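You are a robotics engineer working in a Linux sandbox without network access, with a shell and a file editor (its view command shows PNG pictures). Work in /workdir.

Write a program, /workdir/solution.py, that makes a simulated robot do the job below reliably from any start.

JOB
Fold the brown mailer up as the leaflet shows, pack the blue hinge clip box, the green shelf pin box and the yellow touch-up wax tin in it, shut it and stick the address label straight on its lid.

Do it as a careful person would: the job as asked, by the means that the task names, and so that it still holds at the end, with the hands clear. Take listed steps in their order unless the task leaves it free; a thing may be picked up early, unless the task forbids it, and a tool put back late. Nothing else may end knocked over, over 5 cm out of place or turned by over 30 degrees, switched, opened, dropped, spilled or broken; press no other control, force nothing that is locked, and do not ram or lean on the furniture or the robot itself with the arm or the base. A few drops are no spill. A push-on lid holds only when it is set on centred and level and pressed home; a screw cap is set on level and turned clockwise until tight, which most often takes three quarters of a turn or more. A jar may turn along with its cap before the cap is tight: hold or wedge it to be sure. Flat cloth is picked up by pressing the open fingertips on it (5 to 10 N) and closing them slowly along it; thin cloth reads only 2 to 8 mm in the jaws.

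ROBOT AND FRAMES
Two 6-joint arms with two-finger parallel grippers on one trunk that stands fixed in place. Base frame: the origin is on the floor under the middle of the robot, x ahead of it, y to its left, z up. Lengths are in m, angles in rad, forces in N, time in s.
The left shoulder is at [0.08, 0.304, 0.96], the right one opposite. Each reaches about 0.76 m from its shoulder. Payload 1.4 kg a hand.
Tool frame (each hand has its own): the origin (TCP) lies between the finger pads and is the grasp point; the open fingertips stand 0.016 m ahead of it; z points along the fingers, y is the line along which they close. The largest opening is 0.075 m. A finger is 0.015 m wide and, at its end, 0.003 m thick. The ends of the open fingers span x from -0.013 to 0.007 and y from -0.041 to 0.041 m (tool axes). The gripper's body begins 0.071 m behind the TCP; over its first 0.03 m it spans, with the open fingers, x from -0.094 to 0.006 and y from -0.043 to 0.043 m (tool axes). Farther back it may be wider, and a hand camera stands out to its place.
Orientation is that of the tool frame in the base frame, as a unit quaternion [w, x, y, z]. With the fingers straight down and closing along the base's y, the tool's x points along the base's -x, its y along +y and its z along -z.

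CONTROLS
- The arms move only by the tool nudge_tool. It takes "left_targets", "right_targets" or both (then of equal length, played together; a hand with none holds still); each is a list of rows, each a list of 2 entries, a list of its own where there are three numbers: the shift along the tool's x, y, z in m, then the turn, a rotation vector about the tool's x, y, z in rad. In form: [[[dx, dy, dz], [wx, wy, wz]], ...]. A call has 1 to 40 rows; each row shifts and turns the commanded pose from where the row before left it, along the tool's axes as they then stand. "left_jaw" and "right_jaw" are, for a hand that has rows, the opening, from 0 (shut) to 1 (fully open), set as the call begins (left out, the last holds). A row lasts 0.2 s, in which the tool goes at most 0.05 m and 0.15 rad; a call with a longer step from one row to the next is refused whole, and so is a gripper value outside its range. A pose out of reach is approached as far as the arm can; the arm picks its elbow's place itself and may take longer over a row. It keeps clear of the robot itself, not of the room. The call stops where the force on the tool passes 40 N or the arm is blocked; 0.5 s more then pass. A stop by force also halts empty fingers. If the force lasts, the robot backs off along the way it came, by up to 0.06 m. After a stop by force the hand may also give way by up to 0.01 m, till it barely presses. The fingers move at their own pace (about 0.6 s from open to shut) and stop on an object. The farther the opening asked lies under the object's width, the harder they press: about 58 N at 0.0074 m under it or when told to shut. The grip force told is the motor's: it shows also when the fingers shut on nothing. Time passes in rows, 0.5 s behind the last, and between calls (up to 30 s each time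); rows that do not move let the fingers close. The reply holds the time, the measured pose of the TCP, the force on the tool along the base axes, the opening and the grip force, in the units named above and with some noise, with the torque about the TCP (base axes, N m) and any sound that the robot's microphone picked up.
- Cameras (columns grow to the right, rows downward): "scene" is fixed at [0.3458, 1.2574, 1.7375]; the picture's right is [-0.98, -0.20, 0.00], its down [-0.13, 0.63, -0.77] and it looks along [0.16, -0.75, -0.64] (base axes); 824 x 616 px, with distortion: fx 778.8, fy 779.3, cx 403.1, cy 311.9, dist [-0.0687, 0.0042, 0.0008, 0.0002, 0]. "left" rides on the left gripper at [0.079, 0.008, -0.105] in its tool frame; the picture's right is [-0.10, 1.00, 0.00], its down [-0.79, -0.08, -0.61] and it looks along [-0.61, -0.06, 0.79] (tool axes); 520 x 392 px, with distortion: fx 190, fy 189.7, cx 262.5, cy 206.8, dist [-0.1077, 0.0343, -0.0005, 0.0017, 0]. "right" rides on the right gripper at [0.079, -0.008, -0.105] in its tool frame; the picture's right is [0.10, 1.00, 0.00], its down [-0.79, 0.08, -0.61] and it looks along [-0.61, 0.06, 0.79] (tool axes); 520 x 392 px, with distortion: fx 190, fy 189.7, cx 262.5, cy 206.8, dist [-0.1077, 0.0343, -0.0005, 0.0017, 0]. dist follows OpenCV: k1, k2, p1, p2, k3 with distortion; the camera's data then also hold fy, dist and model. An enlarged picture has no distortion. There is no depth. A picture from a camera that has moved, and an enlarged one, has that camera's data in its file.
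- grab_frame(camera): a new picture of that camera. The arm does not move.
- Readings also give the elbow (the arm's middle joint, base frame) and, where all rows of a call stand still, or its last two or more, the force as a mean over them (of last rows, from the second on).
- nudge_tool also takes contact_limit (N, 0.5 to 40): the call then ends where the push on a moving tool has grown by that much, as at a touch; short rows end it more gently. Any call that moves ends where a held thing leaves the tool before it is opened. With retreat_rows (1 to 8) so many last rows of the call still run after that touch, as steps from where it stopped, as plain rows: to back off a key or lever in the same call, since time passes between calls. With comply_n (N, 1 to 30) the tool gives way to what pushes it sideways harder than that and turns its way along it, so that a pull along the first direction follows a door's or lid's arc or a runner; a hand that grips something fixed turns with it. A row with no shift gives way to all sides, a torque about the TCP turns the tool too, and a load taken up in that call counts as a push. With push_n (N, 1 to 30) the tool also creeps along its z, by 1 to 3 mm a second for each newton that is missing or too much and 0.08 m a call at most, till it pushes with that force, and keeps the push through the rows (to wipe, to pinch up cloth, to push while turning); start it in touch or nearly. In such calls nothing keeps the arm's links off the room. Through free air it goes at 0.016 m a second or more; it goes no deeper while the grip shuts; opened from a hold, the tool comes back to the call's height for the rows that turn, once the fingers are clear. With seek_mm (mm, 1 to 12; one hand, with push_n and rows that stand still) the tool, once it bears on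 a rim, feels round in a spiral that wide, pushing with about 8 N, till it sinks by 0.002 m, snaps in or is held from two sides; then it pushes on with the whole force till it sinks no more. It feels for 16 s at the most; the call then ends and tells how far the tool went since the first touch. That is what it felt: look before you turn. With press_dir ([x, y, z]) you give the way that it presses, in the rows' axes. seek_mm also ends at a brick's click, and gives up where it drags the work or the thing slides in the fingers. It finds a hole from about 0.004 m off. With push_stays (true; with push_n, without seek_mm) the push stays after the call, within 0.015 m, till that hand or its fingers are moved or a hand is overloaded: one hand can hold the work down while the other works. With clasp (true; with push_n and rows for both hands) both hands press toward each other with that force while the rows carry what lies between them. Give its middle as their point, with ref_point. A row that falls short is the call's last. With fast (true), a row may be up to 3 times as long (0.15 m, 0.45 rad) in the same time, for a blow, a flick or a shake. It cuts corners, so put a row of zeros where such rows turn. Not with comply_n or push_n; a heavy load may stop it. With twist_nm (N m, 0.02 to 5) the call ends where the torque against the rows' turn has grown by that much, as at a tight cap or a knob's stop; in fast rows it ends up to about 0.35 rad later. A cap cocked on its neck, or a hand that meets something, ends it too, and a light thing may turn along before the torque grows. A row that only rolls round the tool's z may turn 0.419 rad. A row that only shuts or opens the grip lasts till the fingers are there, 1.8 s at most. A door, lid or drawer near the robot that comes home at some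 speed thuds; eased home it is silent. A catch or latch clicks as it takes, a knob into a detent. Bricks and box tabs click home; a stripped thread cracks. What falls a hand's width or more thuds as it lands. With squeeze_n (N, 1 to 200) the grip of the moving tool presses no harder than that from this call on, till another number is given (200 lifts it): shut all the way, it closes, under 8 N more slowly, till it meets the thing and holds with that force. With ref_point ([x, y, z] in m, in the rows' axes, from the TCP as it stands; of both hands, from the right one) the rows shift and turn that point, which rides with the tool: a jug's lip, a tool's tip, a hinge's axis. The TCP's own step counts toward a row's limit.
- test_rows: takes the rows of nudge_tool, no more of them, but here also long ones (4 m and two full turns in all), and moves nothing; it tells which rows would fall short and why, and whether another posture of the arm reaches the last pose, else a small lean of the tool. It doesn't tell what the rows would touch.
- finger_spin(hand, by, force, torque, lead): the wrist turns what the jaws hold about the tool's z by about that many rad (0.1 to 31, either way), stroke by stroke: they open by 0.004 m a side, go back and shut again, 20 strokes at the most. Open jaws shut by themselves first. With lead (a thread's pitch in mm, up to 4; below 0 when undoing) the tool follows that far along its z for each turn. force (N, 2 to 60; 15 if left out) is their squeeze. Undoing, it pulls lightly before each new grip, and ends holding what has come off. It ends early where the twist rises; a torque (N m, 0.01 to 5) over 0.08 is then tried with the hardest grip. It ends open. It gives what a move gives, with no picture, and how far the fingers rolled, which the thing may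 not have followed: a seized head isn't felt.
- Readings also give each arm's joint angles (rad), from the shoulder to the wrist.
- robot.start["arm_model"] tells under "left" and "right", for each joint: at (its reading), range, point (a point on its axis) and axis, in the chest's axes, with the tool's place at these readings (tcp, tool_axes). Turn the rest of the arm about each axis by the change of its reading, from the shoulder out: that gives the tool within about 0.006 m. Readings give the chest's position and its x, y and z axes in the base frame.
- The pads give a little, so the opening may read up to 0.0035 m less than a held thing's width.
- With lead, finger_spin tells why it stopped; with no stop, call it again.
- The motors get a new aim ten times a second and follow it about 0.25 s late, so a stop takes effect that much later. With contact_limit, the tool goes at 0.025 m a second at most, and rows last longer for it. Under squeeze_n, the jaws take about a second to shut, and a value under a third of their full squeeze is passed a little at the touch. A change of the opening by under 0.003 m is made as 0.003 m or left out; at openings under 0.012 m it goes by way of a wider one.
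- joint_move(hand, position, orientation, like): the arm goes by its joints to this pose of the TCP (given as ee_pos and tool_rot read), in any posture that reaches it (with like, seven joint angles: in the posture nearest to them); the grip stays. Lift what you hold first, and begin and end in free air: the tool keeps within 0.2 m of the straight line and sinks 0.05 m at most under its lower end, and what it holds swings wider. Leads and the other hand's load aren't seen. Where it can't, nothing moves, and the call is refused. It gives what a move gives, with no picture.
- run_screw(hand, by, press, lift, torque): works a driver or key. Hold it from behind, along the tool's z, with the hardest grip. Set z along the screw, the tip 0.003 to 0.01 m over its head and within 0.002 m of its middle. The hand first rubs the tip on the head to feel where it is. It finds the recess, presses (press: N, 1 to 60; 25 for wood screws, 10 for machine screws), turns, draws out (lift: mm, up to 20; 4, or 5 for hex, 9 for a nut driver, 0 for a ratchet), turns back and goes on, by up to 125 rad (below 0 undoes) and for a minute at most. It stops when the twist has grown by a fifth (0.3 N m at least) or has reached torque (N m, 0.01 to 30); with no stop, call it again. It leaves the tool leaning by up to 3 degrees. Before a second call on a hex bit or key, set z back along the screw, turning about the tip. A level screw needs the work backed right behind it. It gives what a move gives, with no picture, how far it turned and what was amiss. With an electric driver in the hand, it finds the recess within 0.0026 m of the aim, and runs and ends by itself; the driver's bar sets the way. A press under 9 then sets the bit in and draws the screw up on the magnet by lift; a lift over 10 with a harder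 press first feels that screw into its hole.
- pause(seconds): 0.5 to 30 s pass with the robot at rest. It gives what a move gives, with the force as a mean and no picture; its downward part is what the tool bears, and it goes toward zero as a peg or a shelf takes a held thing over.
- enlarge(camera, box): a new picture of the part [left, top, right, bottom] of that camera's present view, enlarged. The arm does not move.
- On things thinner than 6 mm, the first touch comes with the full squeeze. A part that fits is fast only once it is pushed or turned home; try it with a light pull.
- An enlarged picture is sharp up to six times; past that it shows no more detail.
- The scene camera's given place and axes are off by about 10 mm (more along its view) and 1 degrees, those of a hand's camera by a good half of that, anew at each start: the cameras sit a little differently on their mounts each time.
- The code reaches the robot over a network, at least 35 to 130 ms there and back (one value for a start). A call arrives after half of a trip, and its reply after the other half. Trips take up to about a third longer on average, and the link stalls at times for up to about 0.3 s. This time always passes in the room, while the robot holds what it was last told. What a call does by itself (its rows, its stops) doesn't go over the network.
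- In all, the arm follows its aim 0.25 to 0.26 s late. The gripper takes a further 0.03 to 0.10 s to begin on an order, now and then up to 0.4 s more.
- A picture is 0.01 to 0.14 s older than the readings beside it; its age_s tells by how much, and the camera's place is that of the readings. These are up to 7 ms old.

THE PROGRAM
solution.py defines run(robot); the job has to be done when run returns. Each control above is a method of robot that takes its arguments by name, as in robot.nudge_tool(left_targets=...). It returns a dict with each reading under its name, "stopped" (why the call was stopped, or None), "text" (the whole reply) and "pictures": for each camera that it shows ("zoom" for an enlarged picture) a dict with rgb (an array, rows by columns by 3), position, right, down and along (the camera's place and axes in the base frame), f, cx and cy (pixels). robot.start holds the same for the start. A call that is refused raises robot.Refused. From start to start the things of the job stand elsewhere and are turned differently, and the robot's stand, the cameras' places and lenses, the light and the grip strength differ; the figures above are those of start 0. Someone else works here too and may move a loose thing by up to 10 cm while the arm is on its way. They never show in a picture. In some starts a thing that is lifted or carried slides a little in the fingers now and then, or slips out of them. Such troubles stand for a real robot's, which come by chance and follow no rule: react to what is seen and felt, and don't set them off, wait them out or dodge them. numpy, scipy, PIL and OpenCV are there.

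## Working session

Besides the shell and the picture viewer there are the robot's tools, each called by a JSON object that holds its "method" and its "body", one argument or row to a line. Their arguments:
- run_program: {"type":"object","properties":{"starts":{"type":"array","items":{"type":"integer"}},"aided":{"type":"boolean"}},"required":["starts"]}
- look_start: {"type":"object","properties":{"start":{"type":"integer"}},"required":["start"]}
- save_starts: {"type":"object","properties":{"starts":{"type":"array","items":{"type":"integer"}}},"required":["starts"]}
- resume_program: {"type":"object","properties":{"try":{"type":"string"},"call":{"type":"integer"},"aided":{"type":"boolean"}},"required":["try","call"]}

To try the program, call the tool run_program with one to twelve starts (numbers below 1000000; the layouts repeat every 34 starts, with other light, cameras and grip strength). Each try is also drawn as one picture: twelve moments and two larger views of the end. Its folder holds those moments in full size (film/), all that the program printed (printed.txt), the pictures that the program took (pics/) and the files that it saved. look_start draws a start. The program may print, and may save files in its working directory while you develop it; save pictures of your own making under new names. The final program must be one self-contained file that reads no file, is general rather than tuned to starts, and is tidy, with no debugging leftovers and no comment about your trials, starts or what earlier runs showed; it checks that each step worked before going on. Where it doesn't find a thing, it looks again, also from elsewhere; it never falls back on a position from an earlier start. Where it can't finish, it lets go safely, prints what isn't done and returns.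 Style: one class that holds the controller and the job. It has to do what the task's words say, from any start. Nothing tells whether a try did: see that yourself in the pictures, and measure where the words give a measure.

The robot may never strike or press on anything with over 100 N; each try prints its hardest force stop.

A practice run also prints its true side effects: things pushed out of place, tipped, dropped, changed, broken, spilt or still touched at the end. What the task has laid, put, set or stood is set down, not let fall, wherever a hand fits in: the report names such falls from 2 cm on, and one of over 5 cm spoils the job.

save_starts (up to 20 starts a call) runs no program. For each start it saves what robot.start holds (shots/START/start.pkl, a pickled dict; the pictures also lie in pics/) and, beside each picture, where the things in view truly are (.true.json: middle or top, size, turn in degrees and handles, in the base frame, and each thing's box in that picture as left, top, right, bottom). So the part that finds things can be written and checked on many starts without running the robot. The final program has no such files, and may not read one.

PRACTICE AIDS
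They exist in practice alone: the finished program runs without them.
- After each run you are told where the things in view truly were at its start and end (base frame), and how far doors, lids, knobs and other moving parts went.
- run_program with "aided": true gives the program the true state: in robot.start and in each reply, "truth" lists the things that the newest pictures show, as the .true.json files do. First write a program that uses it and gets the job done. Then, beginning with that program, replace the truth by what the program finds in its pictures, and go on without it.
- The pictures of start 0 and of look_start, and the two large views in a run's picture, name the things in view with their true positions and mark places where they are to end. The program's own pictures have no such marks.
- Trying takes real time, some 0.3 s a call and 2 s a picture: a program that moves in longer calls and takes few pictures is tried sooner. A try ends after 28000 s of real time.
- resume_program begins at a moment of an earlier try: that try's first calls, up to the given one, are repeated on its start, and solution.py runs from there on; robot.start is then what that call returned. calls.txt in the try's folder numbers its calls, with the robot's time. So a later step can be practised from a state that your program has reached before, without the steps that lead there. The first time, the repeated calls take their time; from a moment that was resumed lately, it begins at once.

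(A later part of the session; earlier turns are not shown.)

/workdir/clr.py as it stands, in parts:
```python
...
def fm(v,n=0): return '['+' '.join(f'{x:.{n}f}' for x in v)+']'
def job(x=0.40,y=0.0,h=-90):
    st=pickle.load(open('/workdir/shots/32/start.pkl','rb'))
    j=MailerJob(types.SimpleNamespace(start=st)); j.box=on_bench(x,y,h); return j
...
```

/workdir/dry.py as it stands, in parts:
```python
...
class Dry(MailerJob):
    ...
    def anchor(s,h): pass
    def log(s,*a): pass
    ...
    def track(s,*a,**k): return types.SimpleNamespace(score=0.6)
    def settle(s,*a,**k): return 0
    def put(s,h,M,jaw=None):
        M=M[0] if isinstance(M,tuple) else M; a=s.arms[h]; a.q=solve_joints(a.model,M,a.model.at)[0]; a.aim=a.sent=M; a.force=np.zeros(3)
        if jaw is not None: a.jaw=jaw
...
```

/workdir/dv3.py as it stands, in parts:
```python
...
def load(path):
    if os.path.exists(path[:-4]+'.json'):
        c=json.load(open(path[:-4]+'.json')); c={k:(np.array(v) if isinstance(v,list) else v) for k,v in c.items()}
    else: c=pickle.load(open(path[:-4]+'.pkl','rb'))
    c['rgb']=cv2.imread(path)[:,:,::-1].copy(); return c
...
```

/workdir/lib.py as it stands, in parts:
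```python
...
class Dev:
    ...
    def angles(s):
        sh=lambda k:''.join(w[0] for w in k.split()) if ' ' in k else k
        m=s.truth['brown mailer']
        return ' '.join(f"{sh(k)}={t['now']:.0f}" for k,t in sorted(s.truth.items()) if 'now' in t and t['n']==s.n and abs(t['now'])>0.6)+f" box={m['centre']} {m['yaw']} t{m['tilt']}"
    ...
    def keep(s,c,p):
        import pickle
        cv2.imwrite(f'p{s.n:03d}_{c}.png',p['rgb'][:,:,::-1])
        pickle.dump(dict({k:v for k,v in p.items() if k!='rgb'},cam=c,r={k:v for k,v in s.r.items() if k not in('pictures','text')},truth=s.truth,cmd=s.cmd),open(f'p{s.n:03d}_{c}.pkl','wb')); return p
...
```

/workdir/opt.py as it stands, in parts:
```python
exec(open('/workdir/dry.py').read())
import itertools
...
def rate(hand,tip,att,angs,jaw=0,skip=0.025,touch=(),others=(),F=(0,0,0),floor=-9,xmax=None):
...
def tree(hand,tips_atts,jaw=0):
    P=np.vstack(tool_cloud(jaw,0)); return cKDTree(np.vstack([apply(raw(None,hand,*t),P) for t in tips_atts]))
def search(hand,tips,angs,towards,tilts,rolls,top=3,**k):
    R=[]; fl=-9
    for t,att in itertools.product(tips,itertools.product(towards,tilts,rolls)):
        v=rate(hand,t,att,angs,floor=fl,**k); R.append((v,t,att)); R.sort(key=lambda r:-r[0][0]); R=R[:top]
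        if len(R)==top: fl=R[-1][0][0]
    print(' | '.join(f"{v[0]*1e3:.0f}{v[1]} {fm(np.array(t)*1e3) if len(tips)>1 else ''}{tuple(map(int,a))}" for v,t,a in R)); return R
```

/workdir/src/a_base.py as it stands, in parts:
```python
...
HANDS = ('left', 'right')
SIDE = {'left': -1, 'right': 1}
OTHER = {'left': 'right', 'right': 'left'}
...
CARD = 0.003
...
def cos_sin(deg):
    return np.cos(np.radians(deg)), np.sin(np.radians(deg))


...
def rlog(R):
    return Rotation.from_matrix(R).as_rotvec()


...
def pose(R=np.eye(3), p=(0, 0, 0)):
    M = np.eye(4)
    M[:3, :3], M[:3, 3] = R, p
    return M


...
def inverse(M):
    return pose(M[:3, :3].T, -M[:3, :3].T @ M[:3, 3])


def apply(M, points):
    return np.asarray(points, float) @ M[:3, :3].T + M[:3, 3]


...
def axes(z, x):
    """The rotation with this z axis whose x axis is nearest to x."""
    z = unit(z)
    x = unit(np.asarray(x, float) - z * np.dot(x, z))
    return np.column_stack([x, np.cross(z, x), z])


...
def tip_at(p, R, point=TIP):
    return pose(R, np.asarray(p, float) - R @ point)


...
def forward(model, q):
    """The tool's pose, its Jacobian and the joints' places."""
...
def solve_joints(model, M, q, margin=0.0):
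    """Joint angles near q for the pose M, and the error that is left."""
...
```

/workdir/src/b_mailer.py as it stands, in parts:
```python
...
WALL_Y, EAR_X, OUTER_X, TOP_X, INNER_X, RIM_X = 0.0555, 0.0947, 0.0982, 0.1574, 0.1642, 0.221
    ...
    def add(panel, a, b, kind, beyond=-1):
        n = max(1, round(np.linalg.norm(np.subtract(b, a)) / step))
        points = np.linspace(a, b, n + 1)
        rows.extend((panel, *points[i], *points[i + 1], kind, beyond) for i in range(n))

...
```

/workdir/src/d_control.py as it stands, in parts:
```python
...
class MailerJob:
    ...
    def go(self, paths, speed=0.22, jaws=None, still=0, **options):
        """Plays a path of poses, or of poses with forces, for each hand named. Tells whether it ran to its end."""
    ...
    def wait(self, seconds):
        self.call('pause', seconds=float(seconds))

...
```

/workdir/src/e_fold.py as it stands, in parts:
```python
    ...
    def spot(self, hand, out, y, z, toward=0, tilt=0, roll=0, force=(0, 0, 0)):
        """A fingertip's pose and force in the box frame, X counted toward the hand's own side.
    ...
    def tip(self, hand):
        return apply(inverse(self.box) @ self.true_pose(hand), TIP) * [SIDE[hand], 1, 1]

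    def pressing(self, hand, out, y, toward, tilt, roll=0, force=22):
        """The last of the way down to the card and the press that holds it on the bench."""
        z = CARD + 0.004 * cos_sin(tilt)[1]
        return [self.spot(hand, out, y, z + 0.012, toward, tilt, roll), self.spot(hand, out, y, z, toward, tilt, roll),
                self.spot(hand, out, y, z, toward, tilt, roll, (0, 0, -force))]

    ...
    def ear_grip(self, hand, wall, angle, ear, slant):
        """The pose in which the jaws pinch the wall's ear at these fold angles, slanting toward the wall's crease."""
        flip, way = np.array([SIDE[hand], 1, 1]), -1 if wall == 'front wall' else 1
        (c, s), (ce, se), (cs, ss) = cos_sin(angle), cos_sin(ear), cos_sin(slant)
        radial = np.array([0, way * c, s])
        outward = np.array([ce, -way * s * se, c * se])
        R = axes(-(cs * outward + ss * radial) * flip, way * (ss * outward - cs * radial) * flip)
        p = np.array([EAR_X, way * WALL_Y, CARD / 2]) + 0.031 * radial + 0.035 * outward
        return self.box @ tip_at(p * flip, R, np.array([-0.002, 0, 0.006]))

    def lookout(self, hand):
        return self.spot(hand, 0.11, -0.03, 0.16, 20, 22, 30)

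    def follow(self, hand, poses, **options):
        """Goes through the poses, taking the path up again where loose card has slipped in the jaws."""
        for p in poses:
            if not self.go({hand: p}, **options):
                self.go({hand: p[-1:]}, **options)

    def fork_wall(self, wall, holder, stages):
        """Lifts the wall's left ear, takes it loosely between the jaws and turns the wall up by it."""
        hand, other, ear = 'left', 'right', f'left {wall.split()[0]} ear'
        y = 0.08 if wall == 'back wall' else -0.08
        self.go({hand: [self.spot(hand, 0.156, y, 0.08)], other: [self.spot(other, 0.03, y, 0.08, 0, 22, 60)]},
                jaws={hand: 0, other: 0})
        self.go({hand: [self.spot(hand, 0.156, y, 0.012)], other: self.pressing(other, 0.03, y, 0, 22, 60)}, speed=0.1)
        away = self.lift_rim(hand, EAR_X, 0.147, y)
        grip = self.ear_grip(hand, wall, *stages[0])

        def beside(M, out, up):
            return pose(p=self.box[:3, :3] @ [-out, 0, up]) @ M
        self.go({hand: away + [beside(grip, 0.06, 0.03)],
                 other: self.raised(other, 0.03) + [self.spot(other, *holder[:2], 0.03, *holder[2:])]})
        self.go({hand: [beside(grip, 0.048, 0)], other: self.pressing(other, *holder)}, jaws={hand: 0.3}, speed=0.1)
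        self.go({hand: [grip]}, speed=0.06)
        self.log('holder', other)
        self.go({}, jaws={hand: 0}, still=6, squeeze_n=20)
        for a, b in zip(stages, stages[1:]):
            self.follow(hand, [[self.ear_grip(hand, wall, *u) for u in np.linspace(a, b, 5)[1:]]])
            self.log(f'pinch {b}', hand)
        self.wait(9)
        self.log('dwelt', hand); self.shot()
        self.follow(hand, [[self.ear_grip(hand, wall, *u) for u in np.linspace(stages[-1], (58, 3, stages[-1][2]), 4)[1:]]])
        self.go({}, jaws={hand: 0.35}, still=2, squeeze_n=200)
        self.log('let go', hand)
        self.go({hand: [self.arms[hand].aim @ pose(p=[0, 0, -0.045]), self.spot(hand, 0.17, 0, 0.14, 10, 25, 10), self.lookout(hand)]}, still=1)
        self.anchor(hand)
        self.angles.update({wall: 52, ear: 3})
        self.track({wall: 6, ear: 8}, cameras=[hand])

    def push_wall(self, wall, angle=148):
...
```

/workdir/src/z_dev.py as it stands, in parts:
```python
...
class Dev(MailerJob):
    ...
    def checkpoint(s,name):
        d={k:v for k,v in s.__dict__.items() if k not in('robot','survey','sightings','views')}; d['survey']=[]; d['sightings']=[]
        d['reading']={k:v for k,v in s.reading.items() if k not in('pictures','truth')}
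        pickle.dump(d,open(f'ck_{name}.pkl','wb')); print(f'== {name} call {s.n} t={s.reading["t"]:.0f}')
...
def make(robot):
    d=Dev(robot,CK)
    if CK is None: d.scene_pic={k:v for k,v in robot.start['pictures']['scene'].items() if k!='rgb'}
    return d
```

```bash
cd /workdir && cp src/e_fold.py old/e_fold_c4.py && python3 - <<'E'
s=open('src/e_fold.py').read()
a=s.index("    def pressing(self")
s=s[:a]+'''    def lookout(self, hand):
        return self.spot(hand, 0.11, -0.03, 0.16, 20, 22, 30)

    def shifted(self, hand, place, out=0.0, y=0.0, z=0.0):
        M = place[0] if isinstance(place, tuple) else place
        return pose(p=self.box[:3, :3] @ [SIDE[hand] * out, y, z]) @ M

    def backed(self, hand, by):
        return self.arms[hand].aim @ pose(p=[0, 0, -by])

    def pressing(self, hand, out, y, toward, tilt, roll, force=(0, 0, -16)):
        """The way down to the card and the press that holds it on the bench."""
        z = CARD + 0.004 * cos_sin(tilt)[1]
        return [self.spot(hand, out, y, z + 0.012, toward, tilt, roll), self.spot(hand, out, y, z, toward, tilt, roll),
                self.spot(hand, out, y, z, toward, tilt, roll, force)]

    def unpress(self, hand):
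        """Takes a pressing hand off the card; the jaws part a little, since the card may cling to their tips."""
        self.go({hand: [self.arms[hand].aim, self.backed(hand, 0.008)]}, speed=0.05)
        self.go({hand: [self.backed(hand, 0.003)]}, jaws={hand: 0.15}, still=1)

    def lift_rim(self, hand, crease, outward, width, attitude=(0, 0, 0), angle=55, push=4, dwell=0):
        """Presses the fingertip against the rim of a flap that lies flat, and carries the flap up by friction."""
        def at(r, z, inward=0.0, up=0.0):
            return self.spot(hand, *(crease + r * outward), z, *attitude, force=(*(-inward * outward), up))
        crease, outward, z = np.array(crease), np.array(outward), 0.006 * cos_sin(attitude[1])[1]
        self.go({hand: [at(width + 0.009, 0.012)]}, speed=0.1)
        self.go({hand: [at(width + 0.009, z, 0, -2.5)]}, speed=0.05)
        z = min(self.tip(hand)[2], z + 0.001)
        self.go({hand: [at(width + 0.002, z, 3, -2.5), at(width + 0.002, z, push + 1, -2)]}, speed=0.03)
        self.log('rim', hand)
        radius = (self.tip(hand)[:2] - crease) @ outward
        self.go({hand: [at(radius * c, z + radius * s, push * (1 - 0.5 * s), c)
                        for c, s in map(cos_sin, range(5, angle + 1, 5))]}, speed=0.06, still=dwell)
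        self.log('lifted', hand)
        c, s = cos_sin(angle)
        return [at(radius * c + 0.012, z + radius * s + 0.012)]

    def ear_grip(self, hand, wall, angle, ear, slant):
        """The pose in which the jaws pinch the wall's ear at these fold angles, slanting toward the wall's crease."""
        flip, way = np.array([SIDE[hand], 1, 1]), -1 if wall == 'front wall' else 1
        (c, s), (ce, se), (cs, ss) = cos_sin(angle), cos_sin(ear), cos_sin(slant)
        radial = np.array([0, way * c, s])
        outward = np.array([ce, -way * s * se, c * se])
        R = axes(-(cs * outward + ss * radial) * flip, way * (ss * outward - cs * radial) * flip)
        p = np.array([EAR_X, way * WALL_Y, CARD / 2]) + 0.031 * radial + 0.035 * outward
        return self.box @ tip_at(p * flip, R, np.array([-0.002, 0, 0.006]))

    def follow(self, hand, poses, **options):
        """Goes through the poses, taking the path up again where loose card has slipped in the jaws."""
        if not self.go({hand: poses}, **options):
            self.go({hand: poses[-1:]}, **options)

    def raise_back_wall(self):
        """Lifts the wall's left ear, takes it between the jaws and turns the wall up by it."""
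        hand, other, wall, ear = 'left', 'right', 'back wall', 'left back ear'
        stages = (0, 42, 0), (45, 36, 10), (72, 18, 28), (92, 0, 32), (98, -12, 32)
        self.go({hand: [self.spot(hand, 0.156, 0.08, 0.06)], other: [self.spot(other, 0.03, 0.08, 0.06, 0, 22, 60)]},
                jaws={hand: 0, other: 0})
        self.go({other: self.pressing(other, 0.03, 0.08, 0, 22, 60)}, speed=0.1)
        away = self.lift_rim(hand, (EAR_X, 0.08), (1, 0), 0.0523)
        grip = self.ear_grip(hand, wall, *stages[0])
        self.go({hand: away + [self.shifted(hand, grip, 0.06, 0, 0.03)]})
        self.unpress(other)
        holder = self.pressing(other, -0.01, -0.03, 80, 46, 80)
        self.go({other: [self.backed(other, 0.02), self.shifted(other, holder[0], z=0.012)]}, jaws={other: 0})
        self.go({hand: [self.shifted(hand, grip, 0.048)], other: holder}, jaws={hand: 0.3}, speed=0.1)
        self.go({hand: [grip]}, speed=0.06)
        self.log('holder', other)
        self.go({}, jaws={hand: 0}, still=6, squeeze_n=20)
        for a, b in zip(stages, stages[1:]):
            self.follow(hand, [self.ear_grip(hand, wall, *u) for u in np.linspace(a, b, 5)[1:]])
        self.wait(9)
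        self.log('dwelt', hand)
        self.follow(hand, [self.ear_grip(hand, wall, *u) for u in np.linspace(stages[-1], (58, 3, 32), 4)[1:]])
        self.go({}, jaws={hand: 0.35}, still=2, squeeze_n=200)
        self.go({hand: [self.backed(hand, 0.04), self.spot(hand, 0.17, 0, 0.14, 10, 25, 10), self.lookout(hand)]}, still=1)
        self.anchor(hand)
        self.angles.update({wall: 52, ear: 3})
        self.track({wall: 6, ear: 8}, cameras=[hand])

    def raise_front_wall(self):
        hand, other = 'left', 'right'
        holder = self.pressing(other, 0.02, 0.028, 30, 30, 90, (0, -3, -16))
        self.go({hand: [self.spot(hand, 0.04, -0.125, 0.06, 0, 15, 90)], other: [self.shifted(other, holder[0], 0.02, -0.02, 0.06)]},
                jaws={hand: 0, other: 0})
        self.go({other: holder}, speed=0.1)
        self.log('holder', other)
        away = self.lift_rim(hand, (0.04, -WALL_Y), (0, -1), 0.0585, (0, 15, 90), 80, 8, 10)
        self.go({hand: away + [self.lookout(hand)]}, still=1)
        self.angles['front wall'] = 40
        self.track({'front wall': 15}, cameras=[hand])

    def overbend(self, hand, at, start, angle, stiffness, dwell=8):
        """Pushes a flap from its start far beyond where it is to rest, and keeps it there till the crease has set."""
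        for a0, a1 in zip(*(lambda a: (a, a[1:]))(np.linspace(start, angle, 4))):
            self.go({hand: [at(a, push=stiffness * min(a - start, 70)) for a in np.linspace(a0, a1, 4)[1:]]}, speed=0.06)
            self.log(f'push {a1:.0f}', hand)
        self.settle([hand], 110 * stiffness)
        self.log('settled', hand)
        self.wait(dwell)
        self.log('dwelt', hand)
        self.go({hand: [at(a, push=stiffness * p) for a, p in ((angle - 20, 35), (angle - 45, 7))]}, speed=0.08)

    def push_wall(self, wall, angle=148):
        hand, front, start = 'left', wall == 'front wall', self.angles[wall]
        way = -1 if front else 1

        def at(a, off=0.0, out=None, push=0.0):
            c, s = cos_sin(a)
            u = np.clip((a - 70) / 70, 0, 1)
            radial, inner = np.array([0, way * c, s]), np.array([0, -way * s, c])
            p = [0, way * WALL_Y, CARD / 2] + 0.046 * radial - (off + 0.007) * inner
            if front:
                p[1] -= 0.014 * max(c, 0)
            attitude = (55, 45, -25) if front else (-8, 63 - 23 * u, 0)
            return self.spot(hand, out or (0.045 if front else 0.082 - 0.012 * u), *p[1:], *attitude, force=push * inner)
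        out = None if front else 0.17
        first = at(start, 0.012, out)
        self.go({hand: [self.shifted(hand, first, 0, way * 0.015, z) for z in (0.06, 0)]}, jaws={hand: 0})
        self.go({hand: [first, at(start, 0.012)]}, speed=0.07)
        self.log('behind', hand)
        self.overbend(hand, at, start, angle, 0.075)
        self.go({hand: [at(88, 0.015), at(88, 0.015, out), self.shifted(hand, at(88, 0.015, out), z=0.07), self.lookout(hand)]},
                still=1)
        self.angles[wall] = 85
        self.track({wall: 10}, cameras=[hand])

    def leave(self, hand):
        self.unpress(hand)
        self.go({hand: [self.backed(hand, 0.07), self.lookout(hand)]}, still=1)
'''
open('src/e_fold.py','w').write(s)
E
cat > t1.py <<'E'
exec(open('/workdir/dry.py').read())
for b in((0.4,0,-90),(0.4,0.13,-77)):
  D=Dry(*b,thr=0.003,quiet=True); print(b)
  for h in HANDS: D.put(h,D.lookout(h),0)
  D.raise_back_wall(); D.angle_fn=lambda t:{'back wall':np.clip(np.degrees(np.arctan2(t['left'][2],t['left'][1]-WALL_Y))+9,52 if D.n<19 else 85,150) if t['left'][2]<0.06 and t['left'][0]>-0.1 else D.angles['back wall']}
  print('push'); D.push_wall('back wall'); D.angle_fn=None; D.leave('right'); print('front')
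  D.raise_front_wall(); print('push'); n=D.n
  D.angle_fn=lambda t:{'front wall':np.clip(np.degrees(np.arctan2(t['left'][2],-t['left'][1]-WALL_Y))+9,40 if D.n<n+6 else 85,150) if t['left'][2]<0.06 else 40 if D.n<n+3 else 85}
  D.push_wall('front wall'); D.angle_fn=None; D.leave('right')
E
python3 t1.py
```

```text
(0.4, 0, -90)
15 rows5 l[-120 56 28] lcam-bench:0
16 rows4 l[-122 55 26] lcam-bench:-5
17 rows4 l[-121 58 27] lcam-bench:-1
18 rows6 l[-122 67 23] lcam-bench:-9
19 rows3 l[-122 67 23] lcam-bench:-7
push
21 rows9 l[-170 114 26] lIK:-13 llim3:1
23 rows4 l[-80 67 47] ltip-bw:-1 ltip-lid:2 ltip-lbe:1 lfin-bw:-0 lfin-lid:1 lfin-lbe:1 lfin-lw:1 lpal-lw:1
24 rows3 l[-74 42 46] ltip-bw:-1 ltip-lid:2 ltip-lbe:3 ltip-lw:3 lfin-bw:1 lfin-lid:2 lfin-lbe:1 lfin-lw:2
25 rows3 l[-70 20 32] ltip-bw:-1 rfin-lid:-1 rfin-lw:-1 rpal-lid:-1 rpal-tf:-1 rpal-lw:-0 rmot-tf:-1 rcam-tf:0
26 rows4 l[-76 52 48] ltip-bw:-1 ltip-lid:3 lfin-bw:2 lfin-lbe:2 rpal-lid:-1 rpal-tf:-1 rpal-lw:-1
27 rows14 l[-110 -30 160] ltip-lbe:-1 lfin-lbe:2 lfin-lw:-1
front
31 rows10 l[-40 -125 60] r[40 8 77] HANDS:-15
32 rows10 r[20 28 5] HANDS:-6
35 rows4 l[-40 -116 2] HANDS:-0
36 rows26 l[-40 -66 61] HANDS:-16
37 rows11 l[-110 -30 160] HANDS:-15
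push
38 rows11 l[-45 -129 17] lBODYcam:-65
39 rows3 l[-45 -114 17] lBODYcam:-55
40 rows5 l[-45 -77 44] ltip-fw:-1 lfin-fw:-1 lBODYcam:-34
41 rows4 l[-45 -45 47] ltip-fw:-1 lfin-fw:-1 rpal-fw:-1
42 rows3 l[-45 -20 32] ltip-fw:2
43 rows4 l[-45 -52 48] ltip-fw:1 rfin-fw:3 rpal-fw:1
44 rows14 l[-110 -30 160] lBODYcam:-9
(0.4, 0.13, -77)
11 rows7 l[-161 86 18] r[-10 -30 6] rBODYw3:-3 rBODYw4:2
15 rows5 l[-120 56 28] lcam-bench:0
16 rows4 l[-122 55 26] lcam-bench:-5
17 rows4 l[-121 58 27] lcam-bench:-1
18 rows6 l[-122 67 23] lcam-bench:-9
19 rows3 l[-122 67 23] lcam-bench:-7
push
21 rows10 l[-170 114 26] lIK:-17 llim3:1
23 rows4 l[-80 67 47] ltip-bw:-1 ltip-lid:2 ltip-lbe:1 lfin-bw:-0 lfin-lid:1 lfin-lbe:1 lfin-lw:1 lpal-lw:1
24 rows3 l[-74 42 46] ltip-bw:-1 ltip-lid:2 ltip-lbe:3 ltip-lw:3 lfin-bw:1 lfin-lid:2 lfin-lbe:1 lfin-lw:2
25 rows3 l[-70 20 32] ltip-bw:-1 rfin-lid:-1 rfin-lw:-1 rpal-lid:-1 rpal-tf:-1 rpal-lw:-0 rmot-tf:-1 rcam-tf:0
26 rows4 l[-76 52 48] ltip-bw:-1 ltip-lid:3 lfin-bw:2 lfin-lbe:2 rpal-lid:-1 rpal-tf:-1 rpal-lw:-1
27 rows14 l[-110 -30 160] ltip-lbe:-1 lfin-lbe:2 lfin-lw:-1
front
31 rows10 l[-40 -125 60] r[40 8 77] HANDS:-15
32 rows10 r[20 28 5] HANDS:-6
35 rows4 l[-40 -116 2] HANDS:-0
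36 rows26 l[-40 -66 61] HANDS:-16
37 rows11 l[-110 -30 160] HANDS:-15
push
38 rows11 l[-45 -129 17] lBODYcam:-35 llim2:1 lIK:-43
39 rows3 l[-45 -114 17] lIK:-33 llim2:1 lBODYcam:-34
40 rows5 l[-45 -77 44] ltip-fw:-1 lfin-fw:-1 lIK:-14 llim2:1 lBODYcam:-27
41 rows4 l[-45 -45 47] ltip-fw:-1 lfin-fw:-1 rpal-fw:-1
42 rows3 l[-45 -20 32] ltip-fw:2
43 rows4 l[-45 -52 48] ltip-fw:1 rfin-fw:3 rpal-fw:1
44 rows14 l[-110 -30 160] lBODYcam:-13
```

```bash
cd /workdir && cat > t1.py <<'E'
exec(open('/workdir/opt.py').read())
H=(0.02,0.028,0.006,25,33,90); T=tree('right',[H]); X=0.045
print(rate('right',H[:3],H[3:],[{'back wall':84,'front wall':a} for a in (150,120)],skip=0.015,F=(0,-3,-16)))
for a in (0,30,60,90,105,120,135,150):
    c,s=cos_sin(a); r=0.046
    tip=(X,-WALL_Y-r*c-0.007*s-0.014*max(c,0),max(0.003,r*s-0.007*c)); o=[]
    for roll in (90,60,30,0,-30,-60,-80):
        b=max((rate('left',tip,(tw,tl,roll),[{'back wall':84,'front wall':a}],F=(0,4,-4*(a>130)),others=[T],touch=('fw',) if a<100 else ()),tw,tl) for tw in(10,35,60) for tl in(20,33,45))
        o.append(f'{b[0][0]*1e3:3.0f}{b[0][1][:3]:3s}({b[1]},{b[2]})')
    print(f'{a:3d}',' '.join(o))
E
python3 t1.py
```

```text
(np.float64(0.0060507672970455915), 'fw')
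  0  22ben(60,20)  13ben(10,45)   4oth(10,33)   5Bca(10,33)  19Bca(35,20)  21q5 (60,20)   4q5 (35,33)
 30  34lfe(60,20)  13Bca(35,33)   6Bca(10,45)  10Bca(10,33)  21lfe(35,20)  11lfe(60,20)   3q5 (10,20)
 60  29q2 (60,33)  11q2 (35,45)   7lfe(10,45)  12lfe(10,33)  18lfe(60,20)  10lfe(60,20)   3lfe(10,20)
 90  18q2 (60,45)  15oth(35,45)  18lfe(35,45)  18lfe(35,33)  14lfe(60,33)  12lfe(60,20)   7q5 (35,20)
105  18oth(60,45)   9oth(35,45)  13fw (35,45)  16fw (60,45)  12fw (60,33)  11fw (60,33)   6fw (35,20)
120   8oth(10,45)   6oth(10,45)  11oth(35,45)  19oth(60,45)  15fw (60,45)  13oth(60,33)   9fw (35,20)
135   3oth(10,45)   4oth(10,45)  11oth(35,45)  16oth(60,45)  18q2 (60,45)  14q2 (60,45)  12q2 (60,45)
150   2oth(10,45)   2oth(10,45)   9oth(35,45)  18fw (35,45)  13oth(35,33)  17q2 (60,45)  15q2 (60,45)
```

```bash
cd /workdir && python3 - <<'E'
s=open('src/e_fold.py').read()
a=s.index("    def lift_rim(self"); b=s.index("    def ear_grip(")
s=s[:a]+'''    def lift_rim(self, hand, crease, outward, width, angle, push, first=(0, 0, 0), last=(0, 0, 0)):
        """Presses the fingertip against the rim of a flap that lies flat, and carries the flap up by friction."""
        def at(r, z, inward=0.0, up=0.0, u=0.0):
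            attitude = np.add(first, u * np.subtract(last, first))
            return self.spot(hand, *(crease + r * outward), z, *attitude, force=(*(-inward * outward), up))
        crease, outward, z = np.array(crease), np.array(outward), 0.006 * cos_sin(first[1])[1]
        self.go({hand: [at(width + 0.009, 0.012)]}, speed=0.1)
        self.go({hand: [at(width + 0.009, z, 0, -2.5)]}, speed=0.05)
        z = min(self.tip(hand)[2], z + 0.001)
        self.go({hand: [at(width + 0.002, z, 3, -2.5), at(width + 0.002, z, push + 1, -2)]}, speed=0.03)
        self.log('rim', hand)
        radius = (self.tip(hand)[:2] - crease) @ outward
        self.go({hand: [at(radius * c, z + radius * s, push * (1 - 0.5 * s), c, a / angle)
                        for a in range(5, angle + 1, 5) for c, s in [cos_sin(a)]]}, speed=0.06)
        self.log('lifted', hand)

'''+s[b:]
s=s.replace("""        away = self.lift_rim(hand, (EAR_X, 0.08), (1, 0), 0.0523)
""","""        self.lift_rim(hand, (EAR_X, 0.08), (1, 0), 0.0523, 55, 4)
""").replace("self.go({hand: away + [self.shifted(hand, grip, 0.06, 0, 0.03)]})","self.go({hand: [self.spot(hand, 0.135, 0.08, 0.056), self.shifted(hand, grip, 0.06, 0, 0.03)]})")
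a=s.index("    def raise_front_wall("); b=s.index("    def overbend(")
s=s[:a]+'''    def raise_front_wall(self):
        hand, other = 'left', 'right'
        holder = self.pressing(other, 0.02, 0.028, 25, 33, 90, (0, -3, -16))
        self.go({hand: [self.spot(hand, 0.045, -0.125, 0.05, 0, 15, 90)],
                 other: [self.shifted(other, holder[0], 0.04, 0, 0.05)]}, jaws={hand: 0, other: 0})
        self.go({other: holder}, speed=0.1)
        self.log('holder', other)
        self.lift_rim(hand, (0.045, -WALL_Y), (0, -1), 0.0585, 45, 8, (0, 15, 90), (45, 24, 90))
        self.go({hand: [self.spot(hand, 0.045, y, z, 55, tilt, 90, (0, 4, 0))
                        for y, z, tilt in ((-0.08, 0.045, 33), (-0.052, 0.046, 43))]}, speed=0.06)
        self.log('pushed', hand)
        self.wait(5)
        self.go({hand: [self.spot(hand, 0.045, -0.08, 0.048, 55, 38, 90, (0, 1, 0)),
                        self.spot(hand, 0.06, -0.105, 0.075, 45, 30, 80), self.lookout(hand)]}, still=1)
        self.angles['front wall'] = 50
        self.track({'front wall': 15}, cameras=[hand])

'''+s[b:]
s=s.replace("attitude = (55, 45, -25) if front else","attitude = (52, np.interp(a, (50, 120), (22, 44)), -30) if front else")
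open('src/e_fold.py','w').write(s)
E
cat > t1.py <<'E'
exec(open('/workdir/dry.py').read())
for b in((0.4,0,-90),(0.4,0.13,-77)):
  D=Dry(*b,thr=0.003,quiet=True,angles={'back wall':84}); print(b)
  for h in HANDS: D.put(h,D.lookout(h),0)
  D.raise_front_wall(); print('push'); n=D.n
  D.angle_fn=lambda t:{'front wall':np.clip(np.degrees(np.arctan2(t['left'][2],-t['left'][1]-WALL_Y))+9,50 if D.n<n+6 else 85,150) if t['left'][2]<0.06 else 50 if D.n<n+3 else 85}
  D.push_wall('front wall'); D.angle_fn=None; D.leave('right')
E
python3 t1.py
cat > e2.py <<'E'
def run(robot):
    d=make(robot)
    d.raise_back_wall(); d.push_wall('back wall'); d.leave('right'); d.track({'back wall':5}); d.checkpoint('back')
    d.raise_front_wall(); d.checkpoint('fhalf'); d.push_wall('front wall'); d.leave('right'); d.track({'front wall':5,'back wall':5}); d.checkpoint('front')
E
./mk e2.py 30 slid
```

```text
(0.4, 0, -90)
 5 rows4 l[-45 -116 2] HANDS:1
push
 9 rows10 l[-45 -124 25] lBODYcam:-15
10 rows3 l[-45 -109 25] lfin-fw:-1 lBODYcam:-5
11 rows4 l[-45 -70 46] ltip-fw:-1 lfin-fw:-1
12 rows3 l[-45 -42 46] ltip-fw:-1 lfin-fw:0 rpal-fw:-1
13 rows3 l[-45 -20 32] ltip-fw:2
14 rows4 l[-45 -52 48] ltip-fw:1 lfin-fw:3 rpal-fw:-1
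(0.4, 0.13, -77)
 5 rows4 l[-45 -116 2] HANDS:1
push
 9 rows10 l[-45 -124 25] lBODYcam:-14
10 rows3 l[-45 -109 25] lfin-fw:-1 lBODYcam:-5
11 rows4 l[-45 -70 46] ltip-fw:-1 lfin-fw:-1
12 rows3 l[-45 -42 46] ltip-fw:-1 lfin-fw:0 rpal-fw:-1
13 rows3 l[-45 -20 32] ltip-fw:2
14 rows4 l[-45 -52 48] ltip-fw:1 lfin-fw:3 rpal-fw:-1
resume 030_start32 call 33
```

```bash
cd /workdir && cat > t1.py <<'E'
exec(open('/workdir/opt.py').read())
A=[{'back wall':84,'front wall':a} for a in (150,135,125,115,105)]
T=tree('left',[(0.045,-0.02,0.032,52,44,-35),(0.045,-0.04,0.044,52,44,-35),(0.045,-0.052,0.046,55,43,90),(0.045,-0.08,0.045,55,33,90),(0.045,-0.116,0.002,0,15,90)])
for x in(0.02,0.035):
  search('right',[(x,y,0.006) for y in(0.02,0.025,0.03,0.035)],A,range(0,61,10),(20,25,30,35),range(70,111,10),F=(0,-3,-16),skip=0.015,others=[T])
E
python3 t1.py
```

```text
6fw [20 20 6](20, 25, 90) | 6fw [20 30 6](40, 25, 80) | 6lid [20 25 6](30, 25, 80)
7lid [35 20 6](20, 20, 90) | 7other [35 25 6](40, 20, 90) | 7lid [35 25 6](30, 20, 90)
```

```bash
cd /workdir && sed -i "s/self.pressing(other, 0.02, 0.028, 25, 33, 90, (0, -3, -16))/self.pressing(other, 0.028, 0.026, 30, 23, 88, (0, -3, -16))/; s/attitude = (52, np.interp(a, (50, 120), (22, 44)), -30) if front else/attitude = (40 + 12 * u, np.interp(a, (50, 120), (20, 44)), -50 + 20 * u) if front else/" src/e_fold.py && ./mk e2.py 30 slid
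```

```text
resume 030_start32 call 33
```

{"method": "resume_program", "body": {
  "try": "030_start32",
  "call": 33,
  "aided": true
}}

```text
start 32: the program ran to its end; ended at 181 s after 66 calls; force stops 0; side effects: none; picture: runs/040_start32/film.png
truly, at the start (base frame, m): brown mailer middle [0.418, -0.009, 0.741], turned -96.0 degrees; blue hinge clip box middle [0.505, 0.387, 0.749], turned 174.0 degrees; brown mailer inside top [0.422, -0.01, 0.743], turned -96.0 degrees; green shelf pin box middle [0.487, 0.286, 0.748], turned 15.0 degrees; yellow touch-up wax tin middle [0.572, 0.26, 0.748], turned -102.0 degrees; address label middle [0.525, -0.321, 0.815], turned -111.0 degrees; brown mailer left front ear middle [0.347, 0.118, 0.741], turned to -0.0 degrees (shut 90.0, open 0.0); brown mailer left inner wall middle [0.438, 0.183, 0.741], turned to 0.0 degrees (shut 90.0, open 0.0); brown mailer left wall top middle [0.434, 0.151, 0.741], turned to 0.0 degrees (shut 90.0, open 0.0); brown mailer right inner wall middle [0.399, -0.202, 0.741], turned to 0.0 degrees (shut 90.0, open 0.0); brown mailer left outer wall middle [0.431, 0.118, 0.741], turned to -0.0 degrees (shut 90.0, open 0.0); label feeder middle [0.565, -0.336, 0.777], turned -111.0 degrees; brown mailer right wall top middle [0.403, -0.17, 0.741], turned to 0.0 degrees (shut 90.0, open 0.0); brown mailer right front ear middle [0.323, -0.12, 0.741], turned to -0.0 degrees (shut 90.0, open 0.0); brown mailer front wall middle [0.334, -0.001, 0.741], turned to 0.0 degrees (shut 90.0, open 0.0); brown mailer left back ear middle [0.513, 0.101, 0.741], turned to 0.0 degrees (shut 90.0, open 0.0)
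truly, at the end (base frame, m): brown mailer middle [0.412, 0.004, 0.742], turned -94.0 degrees; blue hinge clip box middle [0.505, 0.387, 0.749], turned 174.0 degrees; brown mailer inside top [0.416, 0.003, 0.743], turned -94.0 degrees; green shelf pin box middle [0.469, 0.291, 0.748], turned 6.0 degrees; yellow touch-up wax tin middle [0.572, 0.26, 0.748], turned -102.0 degrees; address label middle [0.525, -0.321, 0.815], turned -111.0 degrees; brown mailer right outer wall middle [0.403, -0.124, 0.742], turned to -0.0 degrees (shut 90.0, open 0.0); brown mailer left outer wall middle [0.42, 0.131, 0.742], turned to -0.0 degrees (shut 90.0, open 0.0); brown mailer right front ear middle [0.32, -0.11, 0.742], turned to 0.0 degrees (shut 90.0, open 0.0); brown mailer left front ear middle [0.336, 0.128, 0.742], turned to 0.0 degrees (shut 90.0, open 0.0); brown mailer right wall top middle [0.401, -0.157, 0.742], turned to 0.4 degrees (shut 90.0, open 0.0); brown mailer left wall top middle [0.423, 0.164, 0.742], turned to 0.4 degrees (shut 90.0, open 0.0); brown mailer right inner wall middle [0.398, -0.189, 0.742], turned to -0.0 degrees (shut 90.0, open 0.0); brown mailer left inner wall middle [0.425, 0.196, 0.742], turned to -0.0 degrees (shut 90.0, open 0.0); brown mailer right back ear middle [0.487, -0.121, 0.742], turned to 0.0 degrees (shut 90.0, open 0.0); brown mailer left back ear middle [0.503, 0.117, 0.743], turned to 2.6 degrees (shut 90.0, open 0.0)
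truly, parts that move: brown mailer left front ear turns from 90 (shut) to 0 (open) degrees: -0 at the start, -0 to -0 on the way, 0 at the end; brown mailer left inner wall turns from 90 (shut) to 0 (open) degrees: 0 at the start, 0 to 0 on the way, -0 at the end; brown mailer left wall top turns from 90 (shut) to 0 (open) degrees: 0 at the start, 0 to 0.5 on the way, 0.4 at the end; brown mailer right inner wall turns from 90 (shut) to 0 (open) degrees: 0 at the start, 0 to 0 on the way, -0 at the end; brown mailer left outer wall turns from 90 (shut) to 0 (open) degrees: -0 at the start, -0 to -0 on the way, -0 at the end; brown mailer right wall top turns from 90 (shut) to 0 (open) degrees: 0 at the start, 0 to 0.4 on the way, 0.4 at the end; brown mailer right front ear turns from 90 (shut) to 0 (open) degrees: -0 at the start, -0 to -0 on the way, 0 at the end; brown mailer front wall turns from 90 (shut) to 0 (open) degrees: 0 at the start, 0 to 1 on the way, 1 at the end
 38 rim l tip[-145 79 -0] err[4 -1 1] F[4 0 -4]  dbox[-3 1 1]
 39 lifted l tip[-106 79 43] err[18 -1 3] F[-0 0 1] lbe=2 dbox[-3 1 1]
 45 holder r tip[-10 -32 8] err[-0 -2 2] F[-0 2 -17] lbe=2 dbox[-3 2 1]
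 51 dwelt l tip[-121 56 27] err[0 -1 -0] F[0 0 -0] lbe=2 dbox[-3 2 1]
 55 track 0.53 n301 bw:47 lbe:1 | lbe=2 dbox[-4 0 1]
   IK 56 left [0.005 0.032] [-0.05 1.48 0.36 1.54 0.46 -0.39]
 57 behind l tip[-82 102 25] err[-0 2 2] F[0 -0 -0] lbe=2 dbox[-4 0 1]
 58 push 81 l tip[-77 58 44] err[3 -12 -1] F[-0 -0 0] lbe=2 dbox[-4 0 1]
 59 push 114 l tip[-77 12 34] err[-2 -30 -13] F[0 -0 -1] lbe=2 dbox[-4 0 1]
 60 push 148 l tip[-80 -4 12] err[-10 -24 -20] F[1 -0 -1] lbe=2 dbox[-4 0 1]
 63 settled l tip[-68 24 35] err[2 4 3] F[-1 0 3] lbe=2 dbox[-4 0 1]
 64 dwelt l tip[-68 24 35] err[2 4 3] F[-1 0 2] lbe=3 dbox[-4 0 1]
 67 track 0.51 n295 bw:85 | lbe=3 dbox[-4 1 1]
 72 track 0.54 n684 bw:86 | lbe=3 dbox[-4 -0 1]
== back call 72 t=127
   !! 74 right hand out of reach, approached as far as the arm can: row 6 (row 6: the arm would meet the other arm; short by 0.024 m and 0.07 rad)
 74 holder r tip[28 27 7] err[0 0 0] F[-0 0 -1]  dbox[-4 -0 1]
   !! 77 left hand out of reach, approached as far as the arm can: row 2 (row 2: the arm would meet the other arm; short by 0.012 m and 0.035 rad)
 77 rim l tip[-49 -117 -5] err[0 0 0] F[-0 -0 1]  dbox[-4 1 1]
   !! 78 left hand out of reach, approached as far as the arm can: row 1 (row 1: the arm would meet the other arm; short by 0.036 m and 0.14 rad)
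 78 lifted l tip[-48 -117 -5] err[0 0 0] F[-0 0 0]  dbox[-4 1 1]
 79 pushed l tip[-41 -22 64] err[4 30 18] F[-1 -5 3]  dbox[-3 8 -2]
 82 track 0.55 n279 fw:4 |  dbox[-2 1 0]
== fhalf call 82 t=147
 84 behind l tip[-43 -121 0] err[2 -4 15] F[11 5 -24]  dbox[-2 1 0]
 85 push 52 l tip[-30 -60 52] err[15 38 18] F[-1 -1 -1]  dbox[-3 4 -1]
 86 push 100 l tip[-45 -8 67] err[0 46 19] F[-2 -1 1] lbe=3 dbox[-3 4 -1]
 87 push 148 l tip[-57 -8 21] err[-12 13 -11] F[-2 -3 2] lbe=3 dbox[-3 4 -1]
 90 settled l tip[-53 -32 15] err[-8 -12 -17] F[-4 -4 4]  dbox[-3 4 -1]
 91 dwelt l tip[-53 -32 15] err[-8 -12 -17] F[-4 -4 4]  dbox[-3 4 -1]
 94 track 0.47 n278 fw:83 | lbe=3 dbox[-3 1 -0]
 99 track 0.48 n578 fw:83 bw:95 | lbe=3 dbox[-4 -0 0]
== front call 99 t=180
```

```bash
cd /workdir && cat > e2.py <<'E'
import re
def run(robot):
    d=make(robot); rng=np.random.default_rng(1); out=[]
    d.go({h:[d.spot(h,0.16,0,0.12,0,20,20)] for h in HANDS},jaws={h:0 for h in HANDS},still=2)
    def rows(P): 
        S=[inverse(a)@b for a,b in zip(P,P[1:])]; return [[s[:3,3].tolist(),rlog(s[:3,:3]).tolist()] for s in S]
    for i in range(260):
        P={}
        for h in HANDS:
            att=(rng.uniform(-10,80),rng.uniform(0,45) if i%2 else rng.uniform(0,25),rng.uniform(-75,100)); y=rng.uniform(-0.07,0.07); z=rng.uniform(0.03,0.08)
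            P[h]=[d.arms[h].sent]+[d.spot(h,x,y,z,*att)[0] for x in np.r_[0.19,np.linspace(0.15,-0.03,38)]]
        try: r=robot.test_rows(left_targets=rows(P['left']),right_targets=rows(P['right']))
        except robot.Refused as e: print('ref',e); continue
        out.append((P,r['text']))
        if i<2: print(r['text'][:700])
    pickle.dump(out,open('keep.pkl','wb'))
E
./mk e2.py 30 slid
```

```text
resume 030_start32 call 33
```

{"method": "resume_program", "body": {
  "try": "030_start32",
  "call": 33,
  "aided": true
}}

```text
start 32: the program ran to its end; ended at 108 s after 261 calls; force stops 0; side effects: none; picture: runs/041_start32/film.png
truly, at the start (base frame, m): brown mailer middle [0.418, -0.009, 0.741], turned -96.0 degrees; blue hinge clip box middle [0.505, 0.387, 0.749], turned 174.0 degrees; brown mailer inside top [0.422, -0.01, 0.743], turned -96.0 degrees; green shelf pin box middle [0.487, 0.286, 0.748], turned 15.0 degrees; yellow touch-up wax tin middle [0.572, 0.26, 0.748], turned -102.0 degrees; address label middle [0.525, -0.321, 0.815], turned -111.0 degrees; brown mailer left front ear middle [0.347, 0.118, 0.741], turned to -0.0 degrees (shut 90.0, open 0.0); brown mailer left inner wall middle [0.438, 0.183, 0.741], turned to 0.0 degrees (shut 90.0, open 0.0); brown mailer left wall top middle [0.434, 0.151, 0.741], turned to 0.0 degrees (shut 90.0, open 0.0); brown mailer right inner wall middle [0.399, -0.202, 0.741], turned to 0.0 degrees (shut 90.0, open 0.0); brown mailer left outer wall middle [0.431, 0.118, 0.741], turned to -0.0 degrees (shut 90.0, open 0.0); label feeder middle [0.565, -0.336, 0.777], turned -111.0 degrees; brown mailer right wall top middle [0.403, -0.17, 0.741], turned to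 0.0 degrees (shut 90.0, open 0.0); brown mailer right front ear middle [0.323, -0.12, 0.741], turned to -0.0 degrees (shut 90.0, open 0.0); brown mailer front wall middle [0.334, -0.001, 0.741], turned to 0.0 degrees (shut 90.0, open 0.0); brown mailer left back ear middle [0.513, 0.101, 0.741], turned to 0.0 degrees (shut 90.0, open 0.0)
truly, at the end (base frame, m): brown mailer middle [0.402, 0.004, 0.742], turned -90.0 degrees; blue hinge clip box middle [0.505, 0.387, 0.749], turned 174.0 degrees; brown mailer inside top [0.406, 0.004, 0.743], turned -90.0 degrees; green shelf pin box middle [0.487, 0.286, 0.748], turned 15.0 degrees; yellow touch-up wax tin middle [0.572, 0.26, 0.748], turned -102.0 degrees; address label middle [0.525, -0.321, 0.815], turned -111.0 degrees; brown mailer right wall top middle [0.402, -0.157, 0.742], turned to 0.4 degrees (shut 90.0, open 0.0); brown mailer left wall top middle [0.403, 0.165, 0.742], turned to 0.5 degrees (shut 90.0, open 0.0); brown mailer right inner wall middle [0.401, -0.189, 0.742], turned to -0.0 degrees (shut 90.0, open 0.0); brown mailer left inner wall middle [0.403, 0.197, 0.742], turned to -0.0 degrees (shut 90.0, open 0.0); brown mailer right outer wall middle [0.402, -0.124, 0.742], turned to -0.0 degrees (shut 90.0, open 0.0); brown mailer left outer wall middle [0.403, 0.132, 0.742], turned to -0.0 degrees (shut 90.0, open 0.0); brown mailer right front ear middle [0.318, -0.115, 0.742], turned to 0.0 degrees (shut 90.0, open 0.0); brown mailer left front ear middle [0.319, 0.124, 0.742], turned to 0.0 degrees (shut 90.0, open 0.0); brown mailer left back ear middle [0.487, 0.123, 0.742], turned to 0.0 degrees (shut 90.0, open 0.0); brown mailer right back ear middle [0.485, -0.116, 0.742], turned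 to 0.0 degrees (shut 90.0, open 0.0)
truly, parts that move: brown mailer left front ear turns from 90 (shut) to 0 (open) degrees: -0 at the start, -0 to -0 on the way, 0 at the end; brown mailer left inner wall turns from 90 (shut) to 0 (open) degrees: 0 at the start, 0 to 0 on the way, -0 at the end; brown mailer left wall top turns from 90 (shut) to 0 (open) degrees: 0 at the start, 0 to 0.5 on the way, 0.5 at the end; brown mailer right inner wall turns from 90 (shut) to 0 (open) degrees: 0 at the start, 0 to 0 on the way, -0 at the end; brown mailer left outer wall turns from 90 (shut) to 0 (open) degrees: -0 at the start, -0 to -0 on the way, -0 at the end; brown mailer right wall top turns from 90 (shut) to 0 (open) degrees: 0 at the start, 0 to 0.4 on the way, 0.4 at the end; brown mailer right front ear turns from 90 (shut) to 0 (open) degrees: -0 at the start, -0 to -0 on the way, 0 at the end; brown mailer front wall turns from 90 (shut) to 0 (open) degrees: 0 at the start, 0 to 0 on the way, 0 at the end
every row is in reach
every row is in reach
```

```bash
cd /workdir && cat > t1.py <<'E'
import pickle,re,collections
D=pickle.load(open('/workdir/runs/041_start32/keep.pkl','rb'))
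print(collections.Counter(re.sub(r'[\d.]+','N',t)[:150] for _,t in D).most_common(6))
print([t[:500] for _,t in D if 'other arm' in t][:2])
E
python3 t1.py
```

```text
[('every row is in reach', 197), ('left hand would fall short: row N (row N: the arm would meet the other arm; short by N m and N rad; another posture of the arm reaches the last pose)', 42), ('right hand would fall short: row N (row N: the arm would meet the other arm; short by N m and N rad; another posture of the arm reaches the last pose)', 12), ('left hand would fall short: row N (row N: the arm would meet the other arm; short by N m and N rad; no clear posture reaches the last pose from here; ', 3), ('left hand would fall short: row N (row N: the arm would meet the other arm; short by N m and N rad; another posture of the arm reaches the last pose)\n', 3), ('right hand would fall short: row N (row N: the arm would meet the other arm; short by N m and N rad; no clear posture reaches the last pose from here;', 2)]
['left hand would fall short: row 30 (row 30: the arm would meet the other arm; short by 0.004 m and 0.0 rad; another posture of the arm reaches the last pose)', 'left hand would fall short: row 23 (row 23: the arm would meet the other arm; short by 0.005 m and 0.0 rad; another posture of the arm reaches the last pose)']
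```

```bash
cd /workdir && cat > t1.py <<'E'
exec(open('/workdir/clr.py').read().split("if __name__")[0])
import re
from scipy.optimize import minimize
D=pickle.load(open('/workdir/runs/041_start32/keep.pkl','rb')); j=job()
names=['w3','w4','w5','mid','fore','cam','palm','mot','tcp']
def keys(h,M,q):
    m=j.arms[h].model; q,e=solve_joints(m,M,q); F,_,W=forward(m,q)
    return np.array([W[3],W[4],W[5],(W[3]+W[4])/2,0.75*W[3]+0.25*W[2],*apply(F,[[0.087,0,-0.118],[-0.044,0,-0.08],[-0.044,0,-0.14],[0,0,0]])]),q
ok=[];bad=[]
for P,t in D:
    r=[int(x) for x in re.findall(r'row (\d+): the arm would meet the other',t)]; n=min(r) if r else None
    if not r and 'every' not in t: continue
    q={h:j.arms[h].model.at for h in HANDS}
    for i in ([1,10,20,25,30,33,36,39] if n is None else [1,n-1,n]):
        K={}
        for h in HANDS: K[h],q[h]=keys(h,P[h][i],q[h])
        d=np.linalg.norm(K['left'][:,None]-K['right'][None],axis=2); d=np.minimum(d,d.T)
        (bad if i==n else ok).append(d)
ok,bad=np.array(ok),np.array(bad); pickle.dump((ok,bad),open('keep2.pkl','wb'))
lo=ok.min(0); print('   ',names)
for i,n in enumerate(names): print(n,fm(lo[i]*1e3),fm(((bad-lo)<0.008).sum(0)[i]))
print(np.sort((bad-lo).reshape(len(bad),-1).min(1))*1e3)
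print(apply(inverse(j.arms['left'].model.tool),j.arms['left'].model.points[3:]))
E
python3 t1.py
```

```text
    ['w3', 'w4', 'w5', 'mid', 'fore', 'cam', 'palm', 'mot', 'tcp']
w3 [7 17 62 4 13 60 111 53 181] [0 0 0 0 0 0 0 0 0]
w4 [17 6 7 4 45 27 43 11 120] [0 0 0 0 0 0 0 0 0]
w5 [62 7 9 32 87 10 10 2 77] [0 0 0 0 0 0 0 0 0]
mid [4 4 32 5 24 50 77 23 148] [0 0 0 0 0 0 0 0 0]
fore [13 45 87 24 17 92 135 79 211] [0 0 0 0 0 0 0 0 0]
cam [60 27 10 50 92 10 13 15 53] [0 0 0 0 0 0 0 0 0]
palm [111 43 10 77 135 13 6 16 31] [0 0 0 0 0 0 0 0 0]
mot [53 11 2 23 79 15 16 8 84] [0 0 0 0 0 0 0 0 0]
tcp [181 120 77 148 211 53 31 84 3] [0 0 0 0 0 0 0 0 0]
[12.244 12.603 13.358 13.612 14.919 15.604 16.495 19.233 19.376 19.921 22.388 22.6   24.689 26.478 28.167 28.334 28.741 30.136 30.803 31.165 32.856 33.091 34.431 34.927 35.251 35.848 36.276 36.475
 37.222 39.027 43.108 45.616 48.022 48.325 49.352 49.838 50.445 51.184 51.944 53.343 58.625 58.693 59.281 60.454 61.888 62.127 62.702 64.957 64.998 65.754 66.424 68.412 68.508 69.83  75.859 76.524
 76.873 76.928 76.953 77.385 79.224 85.167 86.389]
[[-0.044  0.    -0.24 ]
 [-0.083 -0.008 -0.166]
 [-0.044 -0.    -0.131]]
```

```bash
cd /workdir && python3 - <<'E'
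s=open('t1.py').read()
a=s.index("ok=[];bad=[]"); b=s.index("ok,bad=np.array(ok)")
s=s[:a]+'''ok=[];bad=[]
for P,t in D:
  for h in HANDS:
    l=[x for x in t.split('\\n') if x.startswith(h)]; r=re.findall(r'row (\\d+): the arm would meet the other',l[0]) if l else []; n=int(r[0]) if r else None
    if l and not r: continue
    o=OTHER[h]; Ko,_=keys(o,P[o][0],j.arms[o].model.at); q=j.arms[h].model.at
    for i in ([1,25,32,39] if n is None else [1,n-1,n]):
        K,q=keys(h,P[h][i],q)
        d=np.linalg.norm(K[:,None]-Ko[None],axis=2); d=np.minimum(d,d.T)
        (bad if i==n else ok).append(d)
'''+s[b:]
open('t1.py','w').write(s)
E
python3 t1.py
```

```text
    ['w3', 'w4', 'w5', 'mid', 'fore', 'cam', 'palm', 'mot', 'tcp']
w3 [151 146 139 142 173 190 148 139 195] [0 0 0 0 0 1 0 0 0]
w4 [146 120 99 127 182 145 83 104 120] [0 0 0 0 0 1 0 0 0]
w5 [139 99 139 113 194 112 109 136 116] [0 0 0 0 0 1 0 0 0]
mid [142 127 113 135 173 165 113 115 156] [0 0 0 0 0 1 0 0 0]
fore [173 182 194 173 211 212 198 194 231] [0 0 0 0 0 0 0 0 0]
cam [190 145 112 165 212 135 79 118 82] [1 1 1 1 0 0 1 1 0]
palm [148 83 109 113 198 79 122 109 96] [0 0 0 0 0 1 0 0 0]
mot [139 104 136 115 194 118 109 142 121] [0 0 0 0 0 1 0 0 0]
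tcp [195 120 116 156 231 82 96 121 140] [0 0 0 0 0 0 0 0 0]
[ -4.737  18.522  25.753  26.69   30.275  31.084  31.344  33.262  34.359  35.446  36.074  36.981  39.397  41.654  41.697  41.88   42.218  42.269  42.522  42.846  44.905  47.551  49.364  51.927
  53.278  53.624  54.271  59.174  59.358  60.26   61.707  62.901  63.049  63.288  63.943  65.211  65.214  67.352  68.098  68.348  68.905  68.995  71.837  72.718  72.979  74.343  74.714  76.249
  79.489  79.962  82.182  82.708  83.451  85.752  85.83   85.911  86.012  95.955  96.153  96.835  96.85   97.002  97.28  100.888 104.881 108.106]
[[-0.044  0.    -0.24 ]
 [-0.083 -0.008 -0.166]
 [-0.044 -0.    -0.131]]
```

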